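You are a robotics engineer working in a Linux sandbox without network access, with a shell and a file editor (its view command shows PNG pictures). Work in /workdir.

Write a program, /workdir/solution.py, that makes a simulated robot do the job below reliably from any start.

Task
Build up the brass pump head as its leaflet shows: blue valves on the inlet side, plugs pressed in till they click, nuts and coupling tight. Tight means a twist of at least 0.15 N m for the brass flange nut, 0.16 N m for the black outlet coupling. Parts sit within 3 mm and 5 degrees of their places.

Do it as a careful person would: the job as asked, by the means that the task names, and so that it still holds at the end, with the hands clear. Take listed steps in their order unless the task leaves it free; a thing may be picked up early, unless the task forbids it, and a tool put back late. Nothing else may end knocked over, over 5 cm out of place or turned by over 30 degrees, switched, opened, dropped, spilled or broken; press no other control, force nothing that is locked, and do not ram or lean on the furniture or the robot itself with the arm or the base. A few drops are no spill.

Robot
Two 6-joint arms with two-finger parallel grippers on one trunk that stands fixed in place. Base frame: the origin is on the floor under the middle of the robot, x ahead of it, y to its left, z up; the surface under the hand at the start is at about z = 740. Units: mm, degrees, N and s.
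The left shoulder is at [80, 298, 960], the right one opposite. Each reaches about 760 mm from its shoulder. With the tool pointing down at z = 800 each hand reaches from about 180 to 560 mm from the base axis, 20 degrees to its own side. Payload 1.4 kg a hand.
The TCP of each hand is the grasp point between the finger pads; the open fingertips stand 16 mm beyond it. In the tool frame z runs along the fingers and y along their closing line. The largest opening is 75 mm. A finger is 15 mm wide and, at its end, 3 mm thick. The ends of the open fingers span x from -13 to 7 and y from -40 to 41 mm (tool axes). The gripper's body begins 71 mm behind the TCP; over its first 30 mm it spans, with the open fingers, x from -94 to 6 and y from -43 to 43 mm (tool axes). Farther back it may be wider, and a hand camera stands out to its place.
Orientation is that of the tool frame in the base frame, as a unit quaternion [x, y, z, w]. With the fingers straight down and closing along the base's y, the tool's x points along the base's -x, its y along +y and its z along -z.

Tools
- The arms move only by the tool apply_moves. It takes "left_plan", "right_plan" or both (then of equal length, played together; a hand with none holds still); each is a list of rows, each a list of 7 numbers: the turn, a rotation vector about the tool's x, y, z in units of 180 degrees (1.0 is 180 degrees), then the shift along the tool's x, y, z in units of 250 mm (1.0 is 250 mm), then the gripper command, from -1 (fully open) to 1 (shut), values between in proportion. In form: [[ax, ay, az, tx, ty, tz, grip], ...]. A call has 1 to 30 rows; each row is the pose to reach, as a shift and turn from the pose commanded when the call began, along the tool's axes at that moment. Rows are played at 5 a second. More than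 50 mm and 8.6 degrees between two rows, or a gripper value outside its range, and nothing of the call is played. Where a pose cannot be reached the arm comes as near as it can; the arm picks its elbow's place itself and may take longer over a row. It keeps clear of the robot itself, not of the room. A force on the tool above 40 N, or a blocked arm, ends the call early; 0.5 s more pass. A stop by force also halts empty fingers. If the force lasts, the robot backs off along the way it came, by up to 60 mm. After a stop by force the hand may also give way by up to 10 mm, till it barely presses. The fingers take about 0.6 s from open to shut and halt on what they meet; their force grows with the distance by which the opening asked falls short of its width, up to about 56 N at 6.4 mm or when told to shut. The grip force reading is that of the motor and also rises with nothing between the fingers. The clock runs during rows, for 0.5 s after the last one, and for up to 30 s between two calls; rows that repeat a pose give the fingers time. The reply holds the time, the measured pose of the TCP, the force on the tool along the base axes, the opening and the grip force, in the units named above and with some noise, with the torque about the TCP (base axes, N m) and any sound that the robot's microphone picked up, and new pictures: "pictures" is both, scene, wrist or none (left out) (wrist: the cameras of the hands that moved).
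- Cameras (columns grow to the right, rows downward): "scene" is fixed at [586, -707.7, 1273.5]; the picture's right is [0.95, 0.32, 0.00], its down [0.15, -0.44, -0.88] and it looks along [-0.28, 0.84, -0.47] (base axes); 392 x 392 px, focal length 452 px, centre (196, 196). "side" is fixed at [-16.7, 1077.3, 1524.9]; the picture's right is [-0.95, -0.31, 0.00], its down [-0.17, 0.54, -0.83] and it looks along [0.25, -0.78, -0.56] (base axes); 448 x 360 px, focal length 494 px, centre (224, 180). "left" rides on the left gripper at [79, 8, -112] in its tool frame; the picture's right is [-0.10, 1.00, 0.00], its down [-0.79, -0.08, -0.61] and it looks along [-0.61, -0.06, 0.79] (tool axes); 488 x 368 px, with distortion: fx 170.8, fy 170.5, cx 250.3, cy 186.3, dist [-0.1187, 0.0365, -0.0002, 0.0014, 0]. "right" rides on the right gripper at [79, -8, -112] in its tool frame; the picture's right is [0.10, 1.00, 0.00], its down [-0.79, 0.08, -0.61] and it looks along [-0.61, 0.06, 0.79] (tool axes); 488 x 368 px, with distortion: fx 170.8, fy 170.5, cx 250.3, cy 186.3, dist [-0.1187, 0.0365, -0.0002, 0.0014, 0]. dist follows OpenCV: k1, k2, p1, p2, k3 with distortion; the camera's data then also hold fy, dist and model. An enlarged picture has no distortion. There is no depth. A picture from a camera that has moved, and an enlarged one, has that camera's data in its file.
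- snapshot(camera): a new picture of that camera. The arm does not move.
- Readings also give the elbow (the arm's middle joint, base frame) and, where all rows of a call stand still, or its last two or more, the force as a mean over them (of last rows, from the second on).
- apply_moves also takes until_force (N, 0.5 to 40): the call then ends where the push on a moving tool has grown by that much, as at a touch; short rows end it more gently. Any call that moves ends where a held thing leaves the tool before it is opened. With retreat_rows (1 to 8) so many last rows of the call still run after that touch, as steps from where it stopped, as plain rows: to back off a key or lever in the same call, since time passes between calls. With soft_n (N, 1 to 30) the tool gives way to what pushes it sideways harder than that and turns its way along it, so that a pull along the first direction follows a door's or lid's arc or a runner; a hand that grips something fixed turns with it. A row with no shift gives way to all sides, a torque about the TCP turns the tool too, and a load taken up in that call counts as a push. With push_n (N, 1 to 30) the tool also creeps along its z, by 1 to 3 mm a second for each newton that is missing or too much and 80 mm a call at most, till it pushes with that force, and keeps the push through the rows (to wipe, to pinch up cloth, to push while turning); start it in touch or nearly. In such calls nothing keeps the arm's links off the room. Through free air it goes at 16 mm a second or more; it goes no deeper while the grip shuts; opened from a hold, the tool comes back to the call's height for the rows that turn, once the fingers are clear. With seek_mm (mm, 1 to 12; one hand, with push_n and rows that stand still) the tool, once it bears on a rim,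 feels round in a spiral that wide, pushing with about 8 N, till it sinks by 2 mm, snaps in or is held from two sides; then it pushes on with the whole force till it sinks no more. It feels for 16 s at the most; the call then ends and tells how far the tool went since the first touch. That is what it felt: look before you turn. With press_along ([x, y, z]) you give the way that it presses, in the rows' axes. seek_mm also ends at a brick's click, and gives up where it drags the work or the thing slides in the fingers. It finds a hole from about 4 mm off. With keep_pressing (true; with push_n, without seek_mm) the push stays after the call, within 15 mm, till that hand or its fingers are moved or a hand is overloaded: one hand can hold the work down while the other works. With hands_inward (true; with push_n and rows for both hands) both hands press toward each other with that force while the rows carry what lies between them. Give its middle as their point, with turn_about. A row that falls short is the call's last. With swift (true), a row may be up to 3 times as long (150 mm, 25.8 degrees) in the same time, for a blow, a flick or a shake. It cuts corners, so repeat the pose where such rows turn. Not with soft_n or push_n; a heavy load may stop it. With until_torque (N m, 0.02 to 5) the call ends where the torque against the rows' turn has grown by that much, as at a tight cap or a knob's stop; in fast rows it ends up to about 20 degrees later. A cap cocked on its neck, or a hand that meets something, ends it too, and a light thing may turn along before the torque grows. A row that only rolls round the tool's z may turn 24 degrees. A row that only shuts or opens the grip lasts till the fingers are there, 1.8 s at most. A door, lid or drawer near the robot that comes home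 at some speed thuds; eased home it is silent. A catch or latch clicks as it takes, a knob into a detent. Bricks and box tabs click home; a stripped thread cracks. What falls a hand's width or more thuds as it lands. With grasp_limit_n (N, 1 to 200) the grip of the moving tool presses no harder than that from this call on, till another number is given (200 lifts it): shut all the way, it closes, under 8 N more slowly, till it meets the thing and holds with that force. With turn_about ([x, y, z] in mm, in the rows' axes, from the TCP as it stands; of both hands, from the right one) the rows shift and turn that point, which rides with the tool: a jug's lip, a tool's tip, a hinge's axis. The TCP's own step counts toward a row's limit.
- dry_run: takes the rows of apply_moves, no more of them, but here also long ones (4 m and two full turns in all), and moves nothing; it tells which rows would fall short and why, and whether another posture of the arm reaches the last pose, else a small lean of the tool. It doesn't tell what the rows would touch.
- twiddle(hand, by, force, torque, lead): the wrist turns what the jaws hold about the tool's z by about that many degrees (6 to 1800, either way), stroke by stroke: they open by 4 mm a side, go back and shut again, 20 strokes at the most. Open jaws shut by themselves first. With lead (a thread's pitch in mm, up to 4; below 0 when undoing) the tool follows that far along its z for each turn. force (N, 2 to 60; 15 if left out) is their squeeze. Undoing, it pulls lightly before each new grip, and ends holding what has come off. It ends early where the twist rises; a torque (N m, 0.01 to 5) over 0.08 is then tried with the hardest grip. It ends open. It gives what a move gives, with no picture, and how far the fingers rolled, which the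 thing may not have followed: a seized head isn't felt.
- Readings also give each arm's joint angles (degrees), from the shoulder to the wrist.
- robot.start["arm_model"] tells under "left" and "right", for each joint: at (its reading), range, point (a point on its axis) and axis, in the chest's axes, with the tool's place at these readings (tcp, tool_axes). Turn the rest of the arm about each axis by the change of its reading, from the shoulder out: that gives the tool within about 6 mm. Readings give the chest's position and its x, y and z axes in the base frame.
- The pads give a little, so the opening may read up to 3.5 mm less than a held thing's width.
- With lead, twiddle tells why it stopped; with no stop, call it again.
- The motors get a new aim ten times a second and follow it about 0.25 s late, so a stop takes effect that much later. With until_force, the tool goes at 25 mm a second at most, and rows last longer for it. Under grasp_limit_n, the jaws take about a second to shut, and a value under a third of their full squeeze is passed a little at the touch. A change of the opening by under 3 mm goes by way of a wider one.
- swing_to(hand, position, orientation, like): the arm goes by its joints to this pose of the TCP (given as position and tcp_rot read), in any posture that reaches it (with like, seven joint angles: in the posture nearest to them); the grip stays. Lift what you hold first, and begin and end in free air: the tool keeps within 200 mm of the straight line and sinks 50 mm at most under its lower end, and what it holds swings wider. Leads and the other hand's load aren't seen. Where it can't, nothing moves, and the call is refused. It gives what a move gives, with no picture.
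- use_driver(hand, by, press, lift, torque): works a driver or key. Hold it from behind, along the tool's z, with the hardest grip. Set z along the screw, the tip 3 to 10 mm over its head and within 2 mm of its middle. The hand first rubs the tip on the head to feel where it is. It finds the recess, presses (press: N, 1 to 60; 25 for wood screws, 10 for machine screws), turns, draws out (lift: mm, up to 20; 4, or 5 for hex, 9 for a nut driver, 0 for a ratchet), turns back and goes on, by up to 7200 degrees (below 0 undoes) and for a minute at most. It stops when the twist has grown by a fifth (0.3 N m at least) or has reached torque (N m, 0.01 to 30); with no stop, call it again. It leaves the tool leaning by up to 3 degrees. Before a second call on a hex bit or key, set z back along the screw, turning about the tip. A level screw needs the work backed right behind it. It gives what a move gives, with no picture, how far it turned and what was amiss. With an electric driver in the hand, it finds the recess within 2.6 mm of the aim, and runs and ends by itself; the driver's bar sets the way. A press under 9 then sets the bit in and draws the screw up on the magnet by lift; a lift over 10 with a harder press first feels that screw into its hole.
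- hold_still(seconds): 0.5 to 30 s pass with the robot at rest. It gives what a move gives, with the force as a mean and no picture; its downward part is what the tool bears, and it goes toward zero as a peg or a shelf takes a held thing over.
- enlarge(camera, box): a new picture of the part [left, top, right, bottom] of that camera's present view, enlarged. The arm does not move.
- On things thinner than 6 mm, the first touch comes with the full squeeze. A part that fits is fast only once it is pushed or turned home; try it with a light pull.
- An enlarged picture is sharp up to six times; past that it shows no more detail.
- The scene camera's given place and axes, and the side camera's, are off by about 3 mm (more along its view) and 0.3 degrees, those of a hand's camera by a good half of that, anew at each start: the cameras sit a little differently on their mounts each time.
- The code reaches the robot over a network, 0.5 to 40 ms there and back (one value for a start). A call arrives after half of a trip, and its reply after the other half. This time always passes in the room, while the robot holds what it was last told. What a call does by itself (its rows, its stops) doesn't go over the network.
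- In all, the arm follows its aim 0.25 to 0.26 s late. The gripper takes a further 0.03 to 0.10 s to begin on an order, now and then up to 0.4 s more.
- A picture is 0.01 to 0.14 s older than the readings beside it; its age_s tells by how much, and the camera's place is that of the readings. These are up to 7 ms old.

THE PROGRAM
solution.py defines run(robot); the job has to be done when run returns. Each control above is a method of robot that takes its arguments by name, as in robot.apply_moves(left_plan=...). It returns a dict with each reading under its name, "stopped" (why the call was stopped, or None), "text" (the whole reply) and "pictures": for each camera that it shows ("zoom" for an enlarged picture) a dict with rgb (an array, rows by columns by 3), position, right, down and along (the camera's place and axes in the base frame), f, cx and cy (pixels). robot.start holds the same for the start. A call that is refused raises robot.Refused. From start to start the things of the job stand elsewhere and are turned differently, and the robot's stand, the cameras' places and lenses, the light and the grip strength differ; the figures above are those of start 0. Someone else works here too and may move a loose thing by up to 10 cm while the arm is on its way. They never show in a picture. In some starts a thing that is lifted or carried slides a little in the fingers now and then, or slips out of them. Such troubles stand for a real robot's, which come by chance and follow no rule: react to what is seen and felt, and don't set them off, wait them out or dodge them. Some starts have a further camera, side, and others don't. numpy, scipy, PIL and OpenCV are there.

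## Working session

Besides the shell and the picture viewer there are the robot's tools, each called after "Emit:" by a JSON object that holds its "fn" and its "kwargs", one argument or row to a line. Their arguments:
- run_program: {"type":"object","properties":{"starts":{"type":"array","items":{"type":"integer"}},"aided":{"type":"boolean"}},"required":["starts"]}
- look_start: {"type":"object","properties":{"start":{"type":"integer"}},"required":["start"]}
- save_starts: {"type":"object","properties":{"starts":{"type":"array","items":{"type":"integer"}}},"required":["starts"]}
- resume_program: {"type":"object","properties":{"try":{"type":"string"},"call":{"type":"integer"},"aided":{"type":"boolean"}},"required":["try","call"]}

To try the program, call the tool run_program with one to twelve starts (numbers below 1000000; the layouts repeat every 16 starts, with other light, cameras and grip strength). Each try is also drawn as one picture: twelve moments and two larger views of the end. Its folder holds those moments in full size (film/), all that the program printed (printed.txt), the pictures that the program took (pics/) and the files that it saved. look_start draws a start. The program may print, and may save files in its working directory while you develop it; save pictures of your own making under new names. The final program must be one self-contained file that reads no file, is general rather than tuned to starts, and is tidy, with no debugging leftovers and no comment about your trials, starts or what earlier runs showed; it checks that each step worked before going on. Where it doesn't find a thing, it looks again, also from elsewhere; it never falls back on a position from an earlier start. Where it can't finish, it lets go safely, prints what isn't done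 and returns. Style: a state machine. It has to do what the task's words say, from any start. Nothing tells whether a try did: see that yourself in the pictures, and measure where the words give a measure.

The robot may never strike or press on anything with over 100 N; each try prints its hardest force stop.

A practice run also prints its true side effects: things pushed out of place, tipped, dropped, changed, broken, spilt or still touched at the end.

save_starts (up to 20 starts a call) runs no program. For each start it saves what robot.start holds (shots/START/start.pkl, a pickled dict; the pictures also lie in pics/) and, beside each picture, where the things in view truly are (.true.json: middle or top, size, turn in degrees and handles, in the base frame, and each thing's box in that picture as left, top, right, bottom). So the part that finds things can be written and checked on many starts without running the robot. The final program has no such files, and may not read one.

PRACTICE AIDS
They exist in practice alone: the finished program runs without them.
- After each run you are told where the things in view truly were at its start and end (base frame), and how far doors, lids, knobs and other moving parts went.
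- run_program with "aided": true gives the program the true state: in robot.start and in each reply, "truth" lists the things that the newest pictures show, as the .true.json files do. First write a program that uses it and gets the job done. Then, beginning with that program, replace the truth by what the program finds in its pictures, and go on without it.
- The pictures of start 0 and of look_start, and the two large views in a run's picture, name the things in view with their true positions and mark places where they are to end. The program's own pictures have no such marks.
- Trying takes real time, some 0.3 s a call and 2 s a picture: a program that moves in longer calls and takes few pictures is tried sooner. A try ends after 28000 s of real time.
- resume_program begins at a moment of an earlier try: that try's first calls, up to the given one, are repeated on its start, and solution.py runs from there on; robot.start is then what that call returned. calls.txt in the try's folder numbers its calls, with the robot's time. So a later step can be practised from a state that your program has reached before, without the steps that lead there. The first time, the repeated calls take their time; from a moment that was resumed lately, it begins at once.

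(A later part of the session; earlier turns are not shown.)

```bash
cd /workdir && ls . src exp tools && wc -l src/*.py && cat src/a_geometry.py src/b_shapes.py
```

```text
.:
exp
pics
py
runs
shots
solution.py
src
start0
tools
view

exp:
D2.pkl
D8.pkl
base.py
heads.pkl
kin.py
mov.py
x0.py
x1.py
x2.py
x3.py
x4.py
x5.py
x6.py

src:
a_geometry.py
b_shapes.py
c_vision.py
d_arm.py
e_room.py
f_parts.py
g_bench.py
h_plan.py
i_skills.py
z_main.py

tools:
ba.py
build.py
covtest.py
d8.py
dev.py
hook.py
idtest.py
io_.py
mont.py
parts.py
show.py
  116 src/a_geometry.py
  194 src/b_shapes.py
  228 src/c_vision.py
  258 src/d_arm.py
   33 src/e_room.py
   97 src/f_parts.py
  151 src/g_bench.py
  158 src/h_plan.py
   54 src/i_skills.py
  250 src/z_main.py
 1539 total
import copy
import math
from dataclasses import dataclass
from enum import Enum, auto

import cv2
import numpy as np
from scipy.spatial.transform import Rotation

# ----------------------------------------------------------------------------------------------
# Geometry. Lengths are in mm; a twist is a shift and a rotation vector (radians).
# ----------------------------------------------------------------------------------------------

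X, Y, Z = np.eye(3)
DEG = math.pi / 180
norm = np.linalg.norm


def unit(v):
    return v / (norm(v, axis=-1, keepdims=True) + 1e-12)


def turn(rotvec):
    return Rotation.from_rotvec(rotvec).as_matrix()


def rotvec(R):
    return Rotation.from_matrix(R).as_rotvec()


def skew(v):
    return np.array([[0, -v[2], v[1]], [v[2], 0, -v[0]], [-v[1], v[0], 0]])


def wrap(angle, period=2 * math.pi):
    return (angle + period / 2) % period - period / 2


def ring(n, start=0.0):
    angles = start + np.arange(n) * 2 * math.pi / n
    return np.c_[np.cos(angles), np.sin(angles), np.zeros(n)]


def spread(shift, angle):
    """Covariance of a twist from its deviations in mm and degrees (one number or three each)."""
    return np.diag(np.r_[np.ones(3) * shift, np.ones(3) * angle * DEG] ** 2)


class Pose:
    """A rigid placement or a stack of them; pose @ other chains two of them or moves points."""

    def __init__(self, p=(0, 0, 0), R=np.eye(3)):
        self.p, self.R = np.asarray(p, float), np.asarray(R, float)
        if self.p.shape[:-1] != self.R.shape[:-2]:
            self.p, self.R = self.p + 0 * self.R[..., 0], self.R + 0 * self.p[..., None]

    def __matmul__(self, other):
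        if isinstance(other, Pose):
            return Pose((self.R @ other.p[..., None])[..., 0] + self.p, self.R @ other.R)
        points = np.asarray(other)
        return points @ self.R.swapaxes(-1, -2) + (self.p if points.ndim == 1 else self.p[..., None, :])

    def __getitem__(self, k):
        return Pose(self.p[k], self.R[k])

    @property
    def inv(self):
        return Pose(-(self.p[..., None, :] @ self.R)[..., 0, :], self.R.swapaxes(-1, -2))

    @property
    def up(self):
        return self.R[..., 2]

    @property
    def tilt(self):
        return np.arccos(np.clip(self.R[..., 2, 2], -1, 1))

    @property
    def yaw(self):
        return np.arctan2(self.R[..., 1, 0] - self.R[..., 0, 1], self.R[..., 0, 0] + self.R[..., 1, 1])

    @property
    def adjoint(self):
        """Turns a twist in this pose's own axes into one in the outer axes."""
        return np.block([[self.R, skew(self.p) @ self.R], [np.zeros((3, 3)), self.R]])

    def shifted(self, shift):
        return Pose(self.p + shift, self.R)

    def twisted(self, twist):
        return self @ Pose(twist[..., :3], turn(twist[..., 3:]))

    def twist_to(self, other):
        step = self.inv @ other
        return np.concatenate([step.p, rotvec(step.R)], -1)


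def spin(axis, angle):
    """The turn about an axis by an angle, or a stack of turns for several angles."""
    return Pose(R=turn(np.multiply.outer(angle, axis)))


def ball(centre, radius):
    """Points all over a sphere."""
    return centre + radius * np.r_[ring(8), [Z, -Z], (ring(8) + Z) * 0.71, (ring(8) - Z) * 0.71]


def spread_about(pose, pivot, shift, angle):
    """Covariance of a pose's twist, from deviations given in the frame pivot."""
    adjoint = (pose.inv @ pivot).adjoint
    return adjoint @ spread(shift, angle) @ adjoint.T


def combinations(*choices):
    """For each list of choices, a column of the table that combines them in every way."""
    return [column.ravel() for column in np.meshgrid(*choices, indexing="ij")]
# ----------------------------------------------------------------------------------------------
# Shapes of the pump head, its parts and the gripper
# ----------------------------------------------------------------------------------------------

MAT, PLATE, BRASS, RED, BLUE, BLACK, STEEL, WOOD, ANY = range(9)
FACETS = 16
FAR = 25.0    # gaps are not measured beyond this
MAT_Z = 740.0


class Solid:
    """A convex body of one stuff. 'lines' names its sharp edges: top, bottom, side."""

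    def moved(self, shift):
        other = copy.copy(self)
        other.z0, other.z1, other.at = self.z0 + shift[2], self.z1 + shift[2], self.at + shift * (X + Y)
        other.offsets, other.corners = self.offsets + self.normals @ shift, self.corners + shift
        other.holes = [(x + shift[0], y + shift[1], r) for x, y, r in self.holes]
        return other


class Round(Solid):
    """An upright cylinder or cone stump."""

    def __init__(self, stuff, z0, z1, r0, r1=None, at=(0, 0), lines="tbs", holes=()):
        self.stuff, self.z0, self.z1, self.lines, self.holes = stuff, z0, z1, lines, holes
        self.r0, self.r1, self.at = r0, r0 if r1 is None else r1, np.r_[at, 0.0]
        self.slope = (self.r0 - self.r1) / (z1 - z0)
        inset = math.cos(math.pi / FACETS)
        sides = ring(FACETS) + self.slope * inset * Z
        self.normals = np.r_[sides, [Z, -Z]]
        self.offsets = np.r_[sides @ (self.at + z0 * Z) + r0 * inset, z1, -z0]
        self.corners = self.at + np.r_[ring(FACETS) * r0 + z0 * Z, ring(FACETS) * self.r1 + z1 * Z]

    def edges(self, eye, step):
        if "t" in self.lines:
            yield circle_samples(self.at + self.z1 * Z, self.r1, step)
        if "b" in self.lines:
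            yield circle_samples(self.at + self.z0 * Z, self.r0, step)
        to_eye = eye - self.at
        cosine = (self.r0 - self.slope * (eye[2] - self.z0)) / (norm(to_eye[:2]) + 1e-9)
        if "s" in self.lines and abs(cosine) < 1:
            for sign in (-1, 1):
                out = ring(1, math.atan2(to_eye[1], to_eye[0]) + sign * math.acos(cosine))[0]
                yield line_samples(self.at + out * self.r0 + self.z0 * Z,
                                   self.at + out * self.r1 + self.z1 * Z, step)


class Prism(Solid):
    """An upright prism over a convex outline that runs anticlockwise."""

    def __init__(self, stuff, z0, z1, outline, lines="tbs", holes=()):
        self.stuff, self.z0, self.z1, self.lines, self.holes = stuff, z0, z1, lines, holes
        self.at = np.c_[np.array(outline, float)[:, :2], np.zeros(len(outline))]
        sides = unit(np.cross(np.roll(self.at, -1, 0) - self.at, Z))
        repeat = np.arange(FACETS) % len(sides)
        self.normals = np.r_[sides[repeat], [Z, -Z]]
        self.offsets = np.r_[(sides * self.at).sum(1)[repeat], z1, -z0]
        self.corners = np.r_[self.at + z0 * Z, self.at + z1 * Z]

    def edges(self, eye, step):
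        for a, b in zip(self.at, np.roll(self.at, -1, 0)):
            if "t" in self.lines:
                yield line_samples(a + self.z1 * Z, b + self.z1 * Z, step)
            if "b" in self.lines:
                yield line_samples(a + self.z0 * Z, b + self.z0 * Z, step)
            if "s" in self.lines:
                yield line_samples(a + self.z0 * Z, a + self.z1 * Z, step)


def box(stuff, x0, x1, y0, y1, z0, z1, **more):
    return Prism(stuff, z0, z1, [(x0, y0), (x1, y0), (x1, y1), (x0, y1)], **more)


def circle_samples(centre, radius, step):
    out = ring(max(10, round(2 * math.pi * radius / step)))
    return centre + radius * out, np.cross(Z, out)


def line_samples(a, b, step):
    n = max(1, round(norm(b - a) / step))
    return a + np.outer((np.arange(n) + 0.5) / n, b - a), np.tile(unit(b - a), (n, 1))


class Shape:
    """A union of convex solids."""

    def __init__(self, solids):
        self.solids = solids
        self.normals = np.array([s.normals for s in solids], np.float32)
        self.offsets = np.array([s.offsets for s in solids], np.float32)
        self.stuffs = np.array([s.stuff for s in solids])
        self.centres = np.array([s.corners.mean(0) for s in solids])
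        self.radii = np.array([norm(s.corners - s.corners.mean(0), axis=1).max() for s in solids])
        self.corners = np.concatenate([s.corners for s in solids])
        self.middle = (self.corners.min(0) + self.corners.max(0)) / 2
        self.radius = norm(self.corners - self.middle, axis=1).max()
        self.height = self.corners[:, 2].max()

    def edges(self, eye, step):
        """Points on the sharp edges and on the outline as seen from eye, with their tangents."""
        found = [e for s in self.solids for e in s.edges(eye, step)]
        found += [circle_samples(np.array([x, y, s.z1]), r, step * 0.7)
                  for s in self.solids for x, y, r in s.holes]
        return tuple(np.concatenate(column) for column in zip(*found))

    def cast(self, eye, rays):
        """Distance and stuff of the first hit of each unit ray; inf and MAT where there is none."""
        to_centres = self.centres - eye
        miss = (to_centres ** 2).sum(1) - (rays @ to_centres.T) ** 2
        ray, solid = np.nonzero(miss < self.radii ** 2)
        rate = np.einsum("nk,npk->np", rays[ray].astype(np.float32), self.normals[solid]) + 1e-9
        reach = (self.offsets - self.normals @ eye)[solid] / rate
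        enter = np.where(rate < 0, reach, 0).max(1, initial=0)
        leave = np.where(rate > 0, reach, np.inf).min(1, initial=np.inf)
        hits = np.full(miss.shape, np.inf)
        hits[ray, solid] = np.where(enter < leave, enter, np.inf)
        distance = hits.min(1)
        return distance, np.where(np.isfinite(distance), self.stuffs[hits.argmin(1)], MAT)

    def gaps(self, centres, radii):
        """How far each ball is from the shape, up to FAR."""
        gaps = np.full(len(centres), FAR)
        near = np.flatnonzero(box_distance(centres, self.corners) < radii + FAR)
        for solid in self.solids if len(near) else ():
            k = near[box_distance(centres[near], solid.corners) < radii[near] + gaps[near]]
            beyond = centres[k] @ solid.normals.T - solid.offsets
            aside, over = beyond[:, :-2].max(1), beyond[:, -2:].max(1)
            distance = np.where((aside > 0) & (over > 0), np.hypot(aside, over), np.maximum(aside, over))
            gaps[k] = np.minimum(gaps[k], distance - radii[k])
        return gaps


def box_distance(points, corners):
    beyond = np.maximum(corners.min(0) - points, points - corners.max(0))
    return np.maximum(np.maximum(beyond[:, 0], beyond[:, 1]), beyond[:, 2])


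# The head's frame lies on the mat under the middle of the six ports, with x from the inlet row to
# the outlet row and the threaded outlet towards -y.
ROW_X, PORT_Y, STUD_Y = 27.0, 43.0, 76.0
PORTS = [(x, y) for x in (-ROW_X, ROW_X) for y in (-PORT_Y, 0.0, PORT_Y)]
STUDS = [(x, y) for x in (-ROW_X, ROW_X) for y in (-STUD_Y, STUD_Y)]
OUTLET = (0.0, -128.0)
PORT_TOP, STUD_TOP, OUTLET_TOP = 56.0, 89.0, 76.0
HEAD = Shape(
    [box(PLATE, -71.7, 71.7, -159.7, 121.7, 1, 7.5),
     box(BRASS, -47.1, 47.1, -91.5, 91.5, 10.5, 32.2, lines="tb"),
     box(BRASS, -16.5, 16.5, -144.5, -91.5, 10.5, 38.5, lines="tb"),
     box(ANY, -13, 13, 91.5, 116, 7.5, 36, lines=""),
     Round(BRASS, 38.5, 52.1, 15, at=OUTLET, lines="ts"),
     Round(BRASS, 52.1, 75.3, 11.8, at=OUTLET, lines="ts", holes=[(*OUTLET, 8.2)])]
    + [box(ANY, x - 3, x + 3, -64, 64, 12, 34, lines="") for x in (-45, 45)]
    + [Round(BRASS, 32.2, 47, 20.5, 17.4, at=at, lines="") for at in PORTS]
    + [Round(BRASS, 47, 55.3, 16.4, at=at, lines="ts", holes=[(*at, 11.4)]) for at in PORTS]
    + [Round(BRASS, 32.2, 48.1, 9.9, at=at, lines="ts") for at in STUDS]
    + [Round(STEEL, 48.1, 88.3, 3.75, at=at, lines="ts") for at in STUDS]
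    + [box(BLACK, x - 11, x + 11, y - 8, y + 8, 7.5, 17, lines="") for x in (-56, 56) for y in (-75, 75)]
    + [Round(STEEL, 17, 20.75, 5.6, at=(x, y), lines="t") for x in (-59, 59) for y in (-75, 75)]
    + [Round(STEEL, 7.5, 12.3, 5.6, at=(x, y), lines="t") for x in (-61, 61) for y in (-149, 111)])


def valve_shape(colour):
    return Shape([Round(ANY, 0, 2.6, 11, lines=""), Round(BLACK, 2.6, 4.9, 11, lines="tb"),
                  Round(ANY, 4.9, 6.2, 11, lines=""), Round(colour, 6.2, 10, 11),
                  Round(colour, 10, 29.3, 7, lines="ts")])


BLUE_VALVE, RED_VALVE = valve_shape(BLUE), valve_shape(RED)
PLUG = Shape([Round(ANY, 0, 2.4, 11, lines="b"), Round(BLACK, 2.4, 4.7, 11, lines="tb"),
              Round(ANY, 4.7, 8, 11, lines=""), Round(ANY, 8, 19, 14, lines="bs"),
              Round(STEEL, 19, 19.6, 14, lines="t")])
NUT = Shape([Round(BRASS, 0.2, 1.8, 11.5, lines="tb"), Prism(BRASS, 1.8, 12.5, ring(6) * 11, lines="s"),
             Round(BRASS, 12.5, 14, 9.5, lines="t", holes=[(0, 0, 4.2)])])
JETTER = Shape([Round(BRASS, 0, 4, 4.5, 7.9, lines="b"), Round(ANY, 4, 7, 7.9, lines=""),
                Round(BRASS, 7, 8.8, 7.9, lines="t"), Round(BRASS, 8.8, 13, 6.3, lines=""),
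                Round(BRASS, 13, 25, 7.9, lines="ts"),
                Round(BRASS, 25, 26, 7.9, 6.7, lines="", holes=[(0, 0, 3.2)])])
COUPLING = Shape([Round(BLACK, 0, 26, 18.2), Round(BRASS, 26, 33, 8, lines=""),
                  Round(STEEL, 33, 49, 5.8, lines="ts"),
                  Round(STEEL, 49, 50, 5.8, 5, lines="", holes=[(0, 0, 2.7)])])
COVER = Shape([box(BLACK, -15, 15, -90, 90, 0, 8, holes=[(0, y, 5) for y in (-STUD_Y, STUD_Y)])])

# One finger in the tool's frame as two convex pieces; y counts outwards from its pad.
TIP = 16.0
FINGER = [np.array([(x, y, z) for z, x0, x1, thick in levels for x in (x0, x1) for y in (0, thick)], float)
          for levels in ([(TIP, -7, 7, 3), (-14, -36, 7, 8)],
                         [(-14, -36, 7, 8), (-55, -85, 8, 22), (-72, -96, 8, 24)])]
PALM = np.array([(x, y, z) for x in (-96, 8) for y in (-46, 46) for z in (-62, -200)], float)


def gripper_pieces(width):
    """Corners of the gripper's convex pieces in the tool's frame."""
    return [(piece + Y * width / 2) * [1, side, 1] for piece in FINGER for side in (-1, 1)] + [PALM]
```

```bash
cd /workdir && cat src/c_vision.py
```

```text
# ----------------------------------------------------------------------------------------------
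# Seeing: colours are sorted into stuffs, and shapes are fitted first to those, then to edges
# ----------------------------------------------------------------------------------------------


def above(value, limit, softness):
    return 0.5 + 0.5 * np.tanh((value - limit) / softness)


def camera_pose(picture):
    return Pose(picture["position"], turn(rotvec(np.c_[picture["right"], picture["down"], picture["along"]])))


def picture_box(lens, points, least=0.0):
    """The box in a camera's plain picture round points given in its frame; None if it shows none."""
    points = points[unit(points)[:, 2] > 0.45]
    if not len(points):
        return None
    flat = points[:, :2] / points[:, 2:]
    k1, k2 = lens.get("dist", (0, 0))[:2]
    square = (flat ** 2).sum(1, keepdims=True)
    pixels = flat * (1 + k1 * square + k2 * square ** 2) * lens["f"] + (lens["cx"], lens["cy"])
    middle, half = (pixels.max(0) + pixels.min(0)) / 2, np.maximum(np.ptp(pixels, axis=0), least) / 2
    low, high = np.maximum(middle - half, 0), np.minimum(middle + half, lens["rgb"].shape[1::-1])
    return np.r_[low, high].tolist() if (high - low > 10).all() else None


class View:
    """An undistorted picture; pose is where its camera is believed to be, doubt the covariance."""

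    def __init__(self, picture, pose=None, doubt=spread(3, 0.3)):
        self.pose, self.doubt = camera_pose(picture) if pose is None else pose, doubt
        self.f, self.centre = picture["f"], np.array([picture["cx"], picture["cy"]]) - 0.5
        self.rgb = np.asarray(picture["rgb"], np.float32)
        self.size = np.array(self.rgb.shape[1::-1])
        self.tone = np.log(cv2.GaussianBlur(self.rgb, (0, 0), 0.7) + 60)
        self.hidden, self.screens = np.zeros(self.rgb.shape[:2], np.uint8), []
        self.stuff = self._sort_colours()

    def _sort_colours(self):
        """How well each pixel suits each stuff, with the green mat as the white balance."""
        r, g, b = np.moveaxis(np.log(cv2.GaussianBlur(self.rgb, (0, 0), 1.0) + 8), 2, 0)
        green, warm = g - (r + b) / 2, (r - b) / 2
        on_mat = (abs(green - 0.13) < 0.04) & (abs(warm) < 0.11)
        mat_green, mat_light = 0.13, math.log(110)
        if on_mat.mean() > 0.03:
            mat_green, mat_light = np.median(green[on_mat]), np.median(g[on_mat])
            warm = warm - np.median(warm[on_mat])
        greenish = above(green, mat_green * 0.55, 0.02)
        cool, hot = above(-warm, 0.085, 0.03), above(warm, 0.11, 0.04)
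        blue, red = above(-warm, 0.25, 0.05), above(-green, 0.14, 0.05) * hot
        yellow = above(green, 0.1 * warm, 0.03)
        paint = above(green, 0.65 * warm, 0.03) * above(warm, 0.35, 0.05) * above(g, mat_light + 0.1, 0.1)
        plate, grey = cool * (1 - blue) * above(green, -0.025, 0.02), (1 - greenish) * (1 - hot)
        return np.dstack([greenish * (1 - cool) * (1 - hot), plate, hot * yellow * (1 - paint), red, blue,
                          grey * (1 - plate) * (1 - blue) * above(mat_light - g, -0.6, 0.15),
                          grey * above(warm, -0.12, 0.03), hot * (1 - yellow) * (1 - red),
                          np.zeros_like(g)]).astype(np.float32)

    def expect(self, place, covariance):
        """Where a thing should be in the camera's frame, with the camera's doubt added to its own."""
        pose = self.pose.inv @ place
        return pose, covariance + pose.inv.adjoint @ self.doubt @ pose.inv.adjoint.T

    def pixels(self, points):
        """Pixels of points given in the camera's frame."""
        return points[..., :2] / np.maximum(points[..., 2:], 1.0) * self.f + self.centre

    def rays(self, pixels):
        flat = (pixels - self.centre) / self.f
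        return unit(np.concatenate([flat, np.ones_like(flat[..., :1])], -1))

    def on_level(self, pixels, z):
        """The points at height z that these pixels show."""
        rays = self.rays(np.asarray(pixels, float)) @ self.pose.R.T
        return self.pose.p + rays * (z - self.pose.p[2]) / np.minimum(rays[..., 2:], -1e-3)

    def hide(self, corners, margin=3.0):
        """Leaves out what a convex body (in the camera's frame) covers."""
        hull = cv2.convexHull(np.clip(self.pixels(corners), -8000, 8000).astype(np.int32))
        cv2.fillConvexPoly(self.hidden, hull, 1)
        width = round(2 * margin * self.f / max(corners[:, 2].max(), 100.0))
        cv2.polylines(self.hidden, [hull], True, 1, max(1, width))

    def unscreened(self, points):
        """Which points (in the camera's frame) lie behind none of the shapes put up as screens."""
        free = np.ones(len(points), bool)
        for shape, place in self.screens:
            camera = place.inv @ self.pose
            free &= shape.cast(camera.p, unit(points) @ camera.R.T)[0] > norm(points, axis=1) - 0.8
        return free

    def index(self, pixels, border=0):
        """Row and column of pixels, and whether the picture shows them."""
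        at = np.rint(pixels).astype(int)
        inside = ((at >= border) & (at < self.size - border)).all(-1)
        at = np.clip(at, 0, self.size - 1)
        return at[..., 1], at[..., 0], inside & (self.hidden[at[..., 1], at[..., 0]] == 0)


@dataclass
class Fit:
    """A shape's pose in a camera's frame, what the picture told of it, and how well it suits."""
    pose: Pose
    information: np.ndarray
    pull: np.ndarray
    support: float
    count: int


def probes(view, shape, pose, count=700, rim=6.0):
    """Points on a shape and just outside its outline, with the stuff that each should show."""
    eye = pose.inv.p
    ahead = unit(shape.middle - eye)
    across = np.linalg.svd(ahead[None])[2][1:]
    to_corners = shape.corners - eye
    flat = np.clip(to_corners @ across.T / np.maximum(to_corners @ ahead, 1.0)[:, None], -1.5, 1.5)
    depth = norm(shape.middle - eye)
    middle, size, angle = cv2.minAreaRect(flat.astype(np.float32))
    size = np.array(size) + 2 * rim / depth
    step = math.sqrt(size.prod() / count)
    grid = np.stack(np.meshgrid(*(np.linspace(-s / 2, s / 2, round(s / step)) for s in size)), -1)
    rays = unit(ahead + (grid.reshape(-1, 2) @ turn(Z * angle * DEG)[:2, :2].T + middle) @ across)
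    distance, stuff = shape.cast(eye, rays)
    return eye + rays * np.where(np.isfinite(distance), distance, depth)[:, None], stuff


def colour_scores(view, pose, twists, points, stuff):
    """For each twist of the pose, how well the probes show their stuffs, from -1 to 1."""
    moved = points @ (pose.R @ turn(twists[:, 3:])).transpose(0, 2, 1) + (pose @ twists[:, :3])[:, None]
    row, column, shown = view.index(view.pixels(moved))
    outside = stuff == MAT
    main = np.bincount(stuff[~outside], minlength=ANY)[:ANY].argmax()
    suits = np.where(outside, view.stuff[row, column, MAT] - view.stuff[row, column, main],
                     2 * view.stuff[row, column, stuff] - 1) * shown
    inside = ~outside & (stuff != ANY)
    return suits @ (0.6 * inside / max(inside.sum(), 1) + 0.4 * outside / max(outside.sum(), 1))


def fit_colours(view, shape, pose, covariance, rounds=7, samples=160):
    """Searches round a pose for the one whose colours suit best; gives it with its score."""
    random = np.random.default_rng(0)
    scale = np.linalg.cholesky(covariance)
    mean, root, best = np.zeros(6), np.eye(6), np.zeros(6)
    for k in range(rounds):
        if k in (0, rounds // 2):
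            points, stuff = probes(view, shape, pose.twisted(scale @ mean))
        tries = np.r_[[best, mean], mean + random.standard_normal((samples * (1 if k else 3), 6)) @ root.T]
        scores = colour_scores(view, pose, tries @ scale.T, points, stuff)
        order = np.argsort(0.002 * (tries ** 2).sum(1) - scores)
        elite = tries[order[:samples // 8]]
        best, mean = elite[0], elite.mean(0)
        root = np.linalg.cholesky(1.2 * np.cov(elite.T) + 0.1 * root @ root.T)
    return pose.twisted(scale @ mean), scores[order[0]]


def visible_edges(view, shape, pose):
    """Edge points that the picture should show, their normals in it, and the stuff on each side."""
    eye = pose.inv.p
    step = max(4 * norm(shape.middle - eye) / view.f, shape.radius / 55)
    points, tangents = shape.edges(eye, min(step, shape.radius / 8))
    seen = pose @ points
    keep = view.index(view.pixels(seen), 4)[2] & (seen[:, 2] > 20) & view.unscreened(seen)
    keep[keep] = shape.cast(eye, unit(points[keep] - eye))[0] > norm(points[keep] - eye, axis=1) - 0.8
    points, tangents = points[keep], tangents[keep]
    pixels = view.pixels(pose @ points)
    along = unit(view.pixels(pose @ (points + 0.1 * tangents)) - pixels)
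    normals = np.c_[-along[:, 1], along[:, 0]]
    aside = normals * np.maximum(2.0, 0.8 * view.f / seen[keep, 2:])
    sides = [shape.cast(eye, view.rays(pixels + s * aside) @ pose.R)[1] for s in (-1, 1)]
    return points, pixels, normals, sides


def edge_candidates(view, pixels, normals, sides, reach, most=4):
    """Offsets along each normal at which the picture has a likely edge, and their weights."""
    offsets = np.arange(-reach - 1, reach + 1.1, 0.5)
    line = pixels[:, None] + normals[:, None] * offsets[:, None]
    along = np.c_[normals[:, 1], -normals[:, 0]][:, None]
    tone = sum(cv2.remap(view.tone, (line + along * t).astype(np.float32), None, cv2.INTER_CUBIC,
                         borderMode=cv2.BORDER_REPLICATE) for t in (-1.5, 0, 1.5)) / 3
    slope = np.gradient(tone, 0.5, axis=1)
    grey = slope.mean(2, keepdims=True)
    strength = norm(grey + 2 * (slope - grey), axis=2)
    before, here, after = strength[:, :-2], strength[:, 1:-1], strength[:, 2:]
    place = offsets[1:-1] + 0.25 * (after - before) / np.maximum(2 * here - before - after, 1e-6)
    near, far = (view.index(line[:, 1:-1] + normals[:, None] * s)[:2] for s in (-2.5, 2.5))
    a, b = sides[0][:, None], sides[1][:, None]
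    change = view.stuff[(*near, a)] - view.stuff[(*far, a)] + view.stuff[(*far, b)] - view.stuff[(*near, b)]
    suits = np.where(a == b, 0.6, 0.15 + np.clip(change, 0, 0.85))
    weight = ((here > before) & (here >= after)) * suits * here ** 2 / (here ** 2 + 0.06 ** 2)
    top = np.argsort(-weight, axis=1)[:, :most]
    return np.clip(np.take_along_axis(place, top, 1), -99, 99), np.take_along_axis(weight, top, 1)


def fit_edges(view, shape, start, prior, covariance, widths=((5, 3, 2, 1.5), (1.5, 1, 1))):
    """Draws a shape's edges onto the picture's, from the pose start and held by a prior.

    The shape may swell a little as a seventh unknown, so that its size isn't taken for distance.
    """
    pose, stiffness = start, np.eye(7) / 0.15 ** 2
    stiffness[:6, :6] = np.linalg.inv(covariance)
    for stage in widths:
        points, pixels, normals, sides = visible_edges(view, shape, pose)
        if len(points) < 12:
            return Fit(start, np.zeros((6, 6)), np.zeros(6), 0.0, 0)
        places, weights = edge_candidates(view, pixels, normals, sides, 2.5 * stage[0])
        seen = pose @ points
        push = np.c_[normals, -(normals * seen[:, :2]).sum(1) / seen[:, 2]] * view.f / seen[:, 2:] @ pose.R
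        jacobian = np.c_[push, np.cross(points, push), (push * (points - shape.middle)).sum(1) / shape.radius]
        step, back = np.zeros(7), np.r_[pose.twist_to(prior), 0]
        for width in np.repeat(stage, 3):
            likely = weights * np.exp(-0.5 * ((places - (jacobian @ step)[:, None]) / width) ** 2)
            total = likely.sum(1)
            target = (likely * places).sum(1) / (total + 1e-9)
            trust = total / (total + 0.15)
            weighted = jacobian.T * trust * min(1.0, 100 / len(points)) / width
            information = weighted @ jacobian
            step = np.linalg.solve(information + stiffness, weighted @ target + stiffness @ back)
        pose = pose.twisted(step[:6])
    information -= np.outer(information[6], information[6]) / (information[6, 6] + stiffness[6, 6])
    pull = weighted @ (target - jacobian @ step)
    return Fit(pose, information[:6, :6], pull[:6], trust.mean(), len(points))


def fit_shape(view, shape, prior, covariance):
    """Fits edges both from the prior and from where the colours suit, and gives the better fit."""
    starts = (prior, fit_colours(view, shape, prior, covariance)[0])
    return max((fit_edges(view, shape, start, prior, covariance) for start in starts), key=lambda fit: fit.support)
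```

```bash
cd /workdir && cat src/d_arm.py src/e_room.py
```

```text
# ----------------------------------------------------------------------------------------------
# The arms. Their joints are: azimuth, shoulder, elbow, wrist pitch, wrist side and roll.
# ----------------------------------------------------------------------------------------------

AZIMUTH, SHOULDER, ELBOW, PITCH, SIDE, ROLL = range(6)
AXES = (Z, Y, Y, Y, X, Z)
LINKS = np.array([(20, 0, 0), (0, 0, 264), (-60, 0, 245), (0, 0, 74), (0, 0, 0), (44, 0, 166.3)])
LOWEST = np.array([-140, -85, 24, -87, -80, -117]) * DEG
HIGHEST = np.array([140, 115, 172, 87, 80, 117]) * DEG
FRICTION = np.array([0.3, 1.3, 0.75, 0.8, 0.7, 0.8]) * DEG    # how far an aim must lead its joint
BALANCE = np.array([0, -0.2, -0.1, -0.1, 0, 0]) * DEG         # the lead at which a joint is at ease
STIFFNESS = np.array([80, 80, 80, 10, 10, 10]) * 1000.0       # N mm for each radian of lead
OPEN = 75.0


class Mishap(Exception):
    """A step didn't go as it should."""


class Chain:
    """An arm's nominal kinematics, for one set of joint angles or a stack of them."""

    def __init__(self, foot):
        self.foot = np.asarray(foot, float)

    def frames(self, q):
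        """The tool's pose, and each joint's axis with a point on it."""
        frame, axes, points = Pose(self.foot), [], []
        for angle, axis, link in zip(np.moveaxis(q, -1, 0), AXES, LINKS):
            frame = frame @ spin(axis, angle)
            axes.append(frame.R @ axis)
            points.append(frame.p)
            frame = frame @ Pose(link)
        return frame, np.stack(axes, -2), np.stack(points, -2)

    def pose(self, q):
        return self.frames(q)[0]

    def jacobian(self, q, point=(0, 0, 0)):
        """How a point of the tool moves and the tool turns with each joint, in the base's axes."""
        tool, axes, points = self.frames(q)
        return np.r_[np.cross(axes, tool @ point - points).T, axes.T]

    def joints(self, tool):
        """The angles that give a pose; where it is too far, the elbow's is below its range."""
        wrist = tool @ -LINKS[ROLL] - self.foot
        azimuth = np.arctan2(wrist[..., 1], wrist[..., 0])
        R = spin(Z, -azimuth).R @ tool.R
        pitch = np.arctan2(R[..., 0, 2], R[..., 2, 2]) % (2 * math.pi)
        out = norm(wrist[..., :2], axis=-1) - LINKS[AZIMUTH, 0] - LINKS[PITCH, 2] * np.sin(pitch)
        up = wrist[..., 2] - LINKS[PITCH, 2] * np.cos(pitch)
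        upper, fore = norm(LINKS[SHOULDER]), norm(LINKS[ELBOW])
        bend = np.arccos(np.clip((out ** 2 + up ** 2 - upper ** 2 - fore ** 2) / (2 * upper * fore), -1, 1))
        shoulder = np.arctan2(out, up) - np.arctan2(fore * np.sin(bend), upper + fore * np.cos(bend))
        elbow = bend - math.atan2(LINKS[ELBOW, 0], LINKS[ELBOW, 2])
        return np.stack([azimuth, shoulder, elbow, pitch - shoulder - elbow,
                         -np.arcsin(np.clip(R[..., 1, 2], -1, 1)), np.arctan2(R[..., 1, 0], R[..., 1, 1])], -1)


def slack(q):
    """How far joint angles are inside their ranges."""
    return np.minimum(q - LOWEST, HIGHEST - q).min(-1)


class Calibration:
    """What lies between an arm's readings and its hand's true pose, learned by a Kalman filter.

    The state's rows are the joints' offsets, play and sag, a twist of the arm's foot, one of the
    hand, and a remainder that holds only near the posture in which it was seen.
    """

    def __init__(self, chain):
        self.chain, self.seen_at = chain, np.zeros(6)
        self.state = np.zeros((6, 6))
        self.state[1] = np.array([-0.19, -0.11, -0.03, -0.09, -0.15, -0.15]) * DEG
        self.state[2] = np.array([0, 0.07, 0, 0.7, 0.4, 0.35]) * DEG
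        self.remainder = spread(0.7, 0.2)
        self.covariance = np.diag(np.r_[
            (np.array([0.7, 0.7, 0.7, 2, 2, 3] + [0.03] * 6 + [0.01, 0.1, 0.1, 0.2, 0.2, 0.5]) * DEG) ** 2,
            np.diag(spread([7, 7, 3], 0.5)), np.diag(spread(2, 0.4)), np.diag(self.remainder)])

    def _causes(self, q, lead):
        tool, axes, points = self.chain.frames(q)
        lever = (np.cross(Z, (tool @ (-20, 0, -100))[..., None, :] - points) * axes).sum(-1) / 100
        return np.array([np.ones_like(q), np.clip(lead / FRICTION, -1, 1) + 0 * q, lever])

    def _error(self, q, lead):
        return np.einsum("c...j,cj->...j", self._causes(q, lead), self.state[:3])

    @property
    def base(self):
        return Pose(self.chain.foot).twisted(self.state[3]) @ Pose(-self.chain.foot)

    @property
    def hand(self):
        return Pose().twisted(self.state[4] + self.state[5])

    def pose(self, q, lead=0.0):
        return self.base @ self.chain.pose(q + self._error(q, lead)) @ self.hand

    def joints(self, tool):
        q = self.chain.joints(self.base.inv @ tool @ self.hand.inv)
        return q - self._error(q, 0.0)

    def _jacobian(self, q, lead):
        tool = self.chain.pose(q)
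        by_joint = np.kron(np.eye(2), tool.R.T) @ self.chain.jacobian(q)
        return np.hstack([by_joint * cause for cause in self._causes(q, lead)]
                         + [(tool.inv @ Pose(self.chain.foot)).adjoint, np.eye(6), np.eye(6)])

    def doubt(self, q, lead):
        """Moves the filter on to this posture and gives the covariance of the hand's twist."""
        keep = math.exp(-norm(q - self.seen_at) / (25 * DEG) - 0.03)
        self.seen_at = q
        self.state[5] *= keep
        self.covariance[30:] *= keep
        self.covariance[:, 30:] *= keep
        self.covariance[30:, 30:] += (1 - keep ** 2) * self.remainder
        jacobian = self._jacobian(q, lead)
        return jacobian @ self.covariance @ jacobian.T

    def learn(self, q, lead, tool, information, pull):
        """Takes in a sighting of the hand at the pose tool."""
        jacobian = self._jacobian(q, lead)
        self.covariance = np.linalg.inv(np.linalg.inv(self.covariance) + jacobian.T @ information @ jacobian)
        change = self.covariance @ jacobian.T @ (information @ self.pose(q, lead).twist_to(tool) + pull)
        self.state += change.reshape(6, 6)


def row_counts(poses):
    """How many rows each step along a stack of poses takes at full speed."""
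    steps = poses[:-1].twist_to(poses[1:])
    return np.maximum(norm(steps[:, :3], axis=1) / 48, norm(steps[:, 3:], axis=1) / (8.3 * DEG))


class Arm:
    """One arm with its gripper and camera. q holds its read joint angles, aim the commanded ones."""

    def __init__(self, robot, side):
        self.robot, self.side = robot, side
        model = robot.start["arm_model"][side]
        mirror = model["axis"][0][2]
        self.signs = np.array([mirror, 1, 1, 1, mirror, mirror])
        self.chain = Chain(np.r_[model["point"][0][:2], 0] + np.round(robot.start["chest position"]))
        self.calibration = Calibration(self.chain)
        self.lens = robot.start["pictures"][side]
        self.aim = self._angles(model["at"])
        self.mount = self.chain.pose(self.aim).inv @ camera_pose(self.lens)
        self.opening, self.heard = OPEN, ""
        self.rest = np.array([math.copysign(50, self.chain.foot[1]), 0, 100, 75, 0, 0]) * DEG
        self._take(robot.start)

    def _angles(self, reading):
        return (np.delete(reading, 2) - [0, 0, 0, 0, 90, 0]) * self.signs * DEG

    def _take(self, reply):
        q = self._angles(reply[self.side + "_joint angles"])
        jacobian = self.chain.jacobian(q)[:3]
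        miss = reply[self.side + "_position"] - self.chain.pose(q).p
        self.q = q + jacobian.T @ np.linalg.solve(jacobian @ jacobian.T + 200 ** 2 * np.eye(3), miss)
        self.width = reply[self.side + "_width"]
        self.force = np.array(reply[self.side + "_wrist_force"])
        self.torque = np.array(reply[self.side + "_ft_torque"])
        self.heard += str(reply.get("heard", ""))

    @property
    def tool(self):
        return self.calibration.pose(self.q, self.aim - self.q)

    @property
    def resting(self):
        return abs(self.q - self.rest).max() < 5 * DEG

    def play(self, aims, opening=None, **options):
        """Sends the joints' aims as rows; tells whether a stop that was asked for ended them."""
        self.opening = self.opening if opening is None else opening
        aims = np.r_[[self.aim], aims]
        counts = np.ceil(1.02 * row_counts(self.chain.pose(aims)) + 1e-6).astype(int)
        aims = np.concatenate([np.linspace(a, b, n + 1)[1:] for a, b, n in zip(aims, aims[1:], counts)])
        for part in np.array_split(aims, math.ceil(len(aims) / 30)):
            steps = self.chain.pose(self.aim).twist_to(self.chain.pose(part))
            rows = np.c_[steps[:, 3:] / math.pi, steps[:, :3] / 250, np.full(len(part), 1 - 2 * self.opening / OPEN)]
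            reply = self.robot.apply_moves(**{self.side + "_plan": rows.tolist()}, **options)
            self._take(reply)
            self.aim = part[-1]
            if reply["stopped"] or "out of reach" in reply["text"]:
                self.aim = self.q + BALANCE
                self.anchor()
            if reply["stopped"] and "until_torque" not in options:
                raise Mishap(f"the {self.side} arm was stopped: {reply['stopped']}")
            if reply["stopped"]:
                return True
        return False

    def anchor(self):
        """Sets the aim outright, for rows count from it and a stop leaves it unknown."""
        tool = self.chain.pose(self.aim)
        self._take(self.robot.swing_to(hand=self.side, position=tool.p.tolist(),
                                       orientation=Rotation.from_matrix(tool.R).as_quat().tolist()))

    @property
    def eased(self):
        """An aim close to the present one at which no joint is about to slip."""
        return self.q + BALANCE + np.clip(self.aim - self.q - BALANCE, -0.4 * FRICTION, 0.4 * FRICTION)

    def bearing_down(self, q, point, force):
        """The aim at which a point of the tool presses down with a force."""
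        torques = self.chain.jacobian(q, point)[2] * -force
        return q + BALANCE + torques / STIFFNESS + FRICTION * (np.arange(6) == SHOULDER)

    def follow(self, path, speed=0.9, rest=0, **options):
        """Moves along joint angles, with each aim leading its joint by as much as friction needs."""
        path = np.r_[[self.q], path]
        along = np.r_[0, np.cumsum(row_counts(self.chain.pose(path)) + 1e-9)]
        count = math.ceil(along[-1] / speed) + 2
        pace = np.minimum(np.minimum(np.arange(count, 0, -1), np.arange(count) + 1), 3)
        stops = np.cumsum(pace) / pace.sum() * along[-1]
        at, way, aims = self.q, np.zeros(6), []
        for q in np.transpose([np.interp(stops, along, angles) for angles in path.T]):
            moves = ((q - at) * way > 0) | (abs(q - at) > 0.1 * DEG)
            at, way = np.where(moves, q, at), np.where(moves, np.sign(q - at), way)
            aims.append(at + BALANCE + FRICTION * way)
        self.play(aims + aims[-1:] * rest, **options)

    def line(self, start, end):
        """The joint angles along the straight way between two poses of the tool."""
        return self.calibration.joints(start.twisted(np.outer(np.linspace(0, 1, 9)[1:], start.twist_to(end))))

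    def glide(self, tool, speed=0.3, **options):
        path = self.line(self.tool, tool)
        if slack(path).min() < -1 * DEG:
            raise Mishap(f"the {self.side} arm can't reach there")
        self.follow(np.clip(path, LOWEST, HIGHEST), speed, **options)

    def grip(self, opening, limit=200):
        self.play([self.eased])
        self.play([self.aim], opening, grasp_limit_n=limit)

    def look(self, points, least=0.0):
        """An enlarged picture round these points, without the gripper; None if they are out of view."""
        box = picture_box(self.lens, (self.tool @ self.mount).inv @ points, least)
        if box is None:
            return None
        picture = self.robot.enlarge(camera=self.side, box=box)["pictures"]["zoom"]
        self.q = self.chain.joints(camera_pose(picture) @ self.mount.inv)
        to_camera = self.mount.inv.adjoint
        doubt = to_camera @ self.calibration.doubt(self.q, self.aim - self.q) @ to_camera.T
        view = View(picture, self.tool @ self.mount, doubt)
        for piece in gripper_pieces(self.width + (7 if self.opening < self.width - 3 else 0)):
            view.hide(self.mount.inv @ piece, 2.0)
        return view

    def learn(self, view, fit, place):
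        """Refines the calibration by the fit of a thing whose place is known."""
        to_thing = (self.mount @ fit.pose).inv.adjoint
        self.calibration.learn(self.q, self.aim - self.q, place @ (self.mount @ fit.pose).inv,
                               to_thing.T @ fit.information @ to_thing, -to_thing.T @ fit.pull)
        view.pose = self.tool @ self.mount
# ----------------------------------------------------------------------------------------------
# The robot's own body: its stand as a shape, and an arm as a cloud of balls (x, y, z, radius)
# ----------------------------------------------------------------------------------------------

STAND_FRONT = 163.0
STAND = Shape([box(BLACK, -65, STAND_FRONT, -436, 436, 804, 857), Round(BLACK, 857, 1500, 45)]
              + [Round(BLACK, 857, 1020, 52, at=(60, y)) for y in (-300, 300)])


def ball_row(a, b, count, radius):
    return np.c_[np.linspace(a, b, count), np.full(count, radius)]


FINGER_BALLS = np.concatenate([
    ball_row((7 - r, r, z), (back + r, r, z), count, r)
    for z, back, r, count in ((14.5, -8, 1.5, 4), (10.5, -12, 1.8, 5), (6, -17, 2.3, 5), (1, -22, 2.7, 5),
                              (-5, -28, 3.2, 6), (-12, -35, 4, 6), (-21, -45, 5.2, 6), (-32, -58, 7, 6),
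                              (-45, -74, 9.5, 6), (-62, -96, 11, 6))])
HAND_BALLS = np.concatenate(
    [ball_row((-8, y, -85), (-80, y, -85), 4, 15) for y in (-29, 0, 29)]
    + [ball_row((-44, 0, -115), (-44, 0, -180), 3, 34), ball_row((0, 0, -122), (66, 0, -126), 5, 10),
       ball_row((88, -6, -126), (88, 6, -126), 2, 15)])
NO_LOAD = np.zeros((0, 4))


def arm_balls(arm, q, width, load=NO_LOAD):
    """Centres for each of a stack of postures, and radii; load has more balls in the tool's frame."""
    fingers = [(FINGER_BALLS + [0, width / 2, 0, 0]) * [1, side, 1, 1] for side in (-1, 1)]
    hand = np.concatenate(fingers + [HAND_BALLS, load])
    _, axes, points = arm.chain.frames(q)
    links = np.concatenate([np.linspace(points[:, ELBOW], points[:, PITCH], 6, axis=1),
                            (points[:, SIDE] - 52 * axes[:, SIDE])[:, None]], 1)
    return np.concatenate([arm.calibration.pose(q) @ hand[:, :3], links], 1), np.r_[hand[:, 3], [42] * 7]
```

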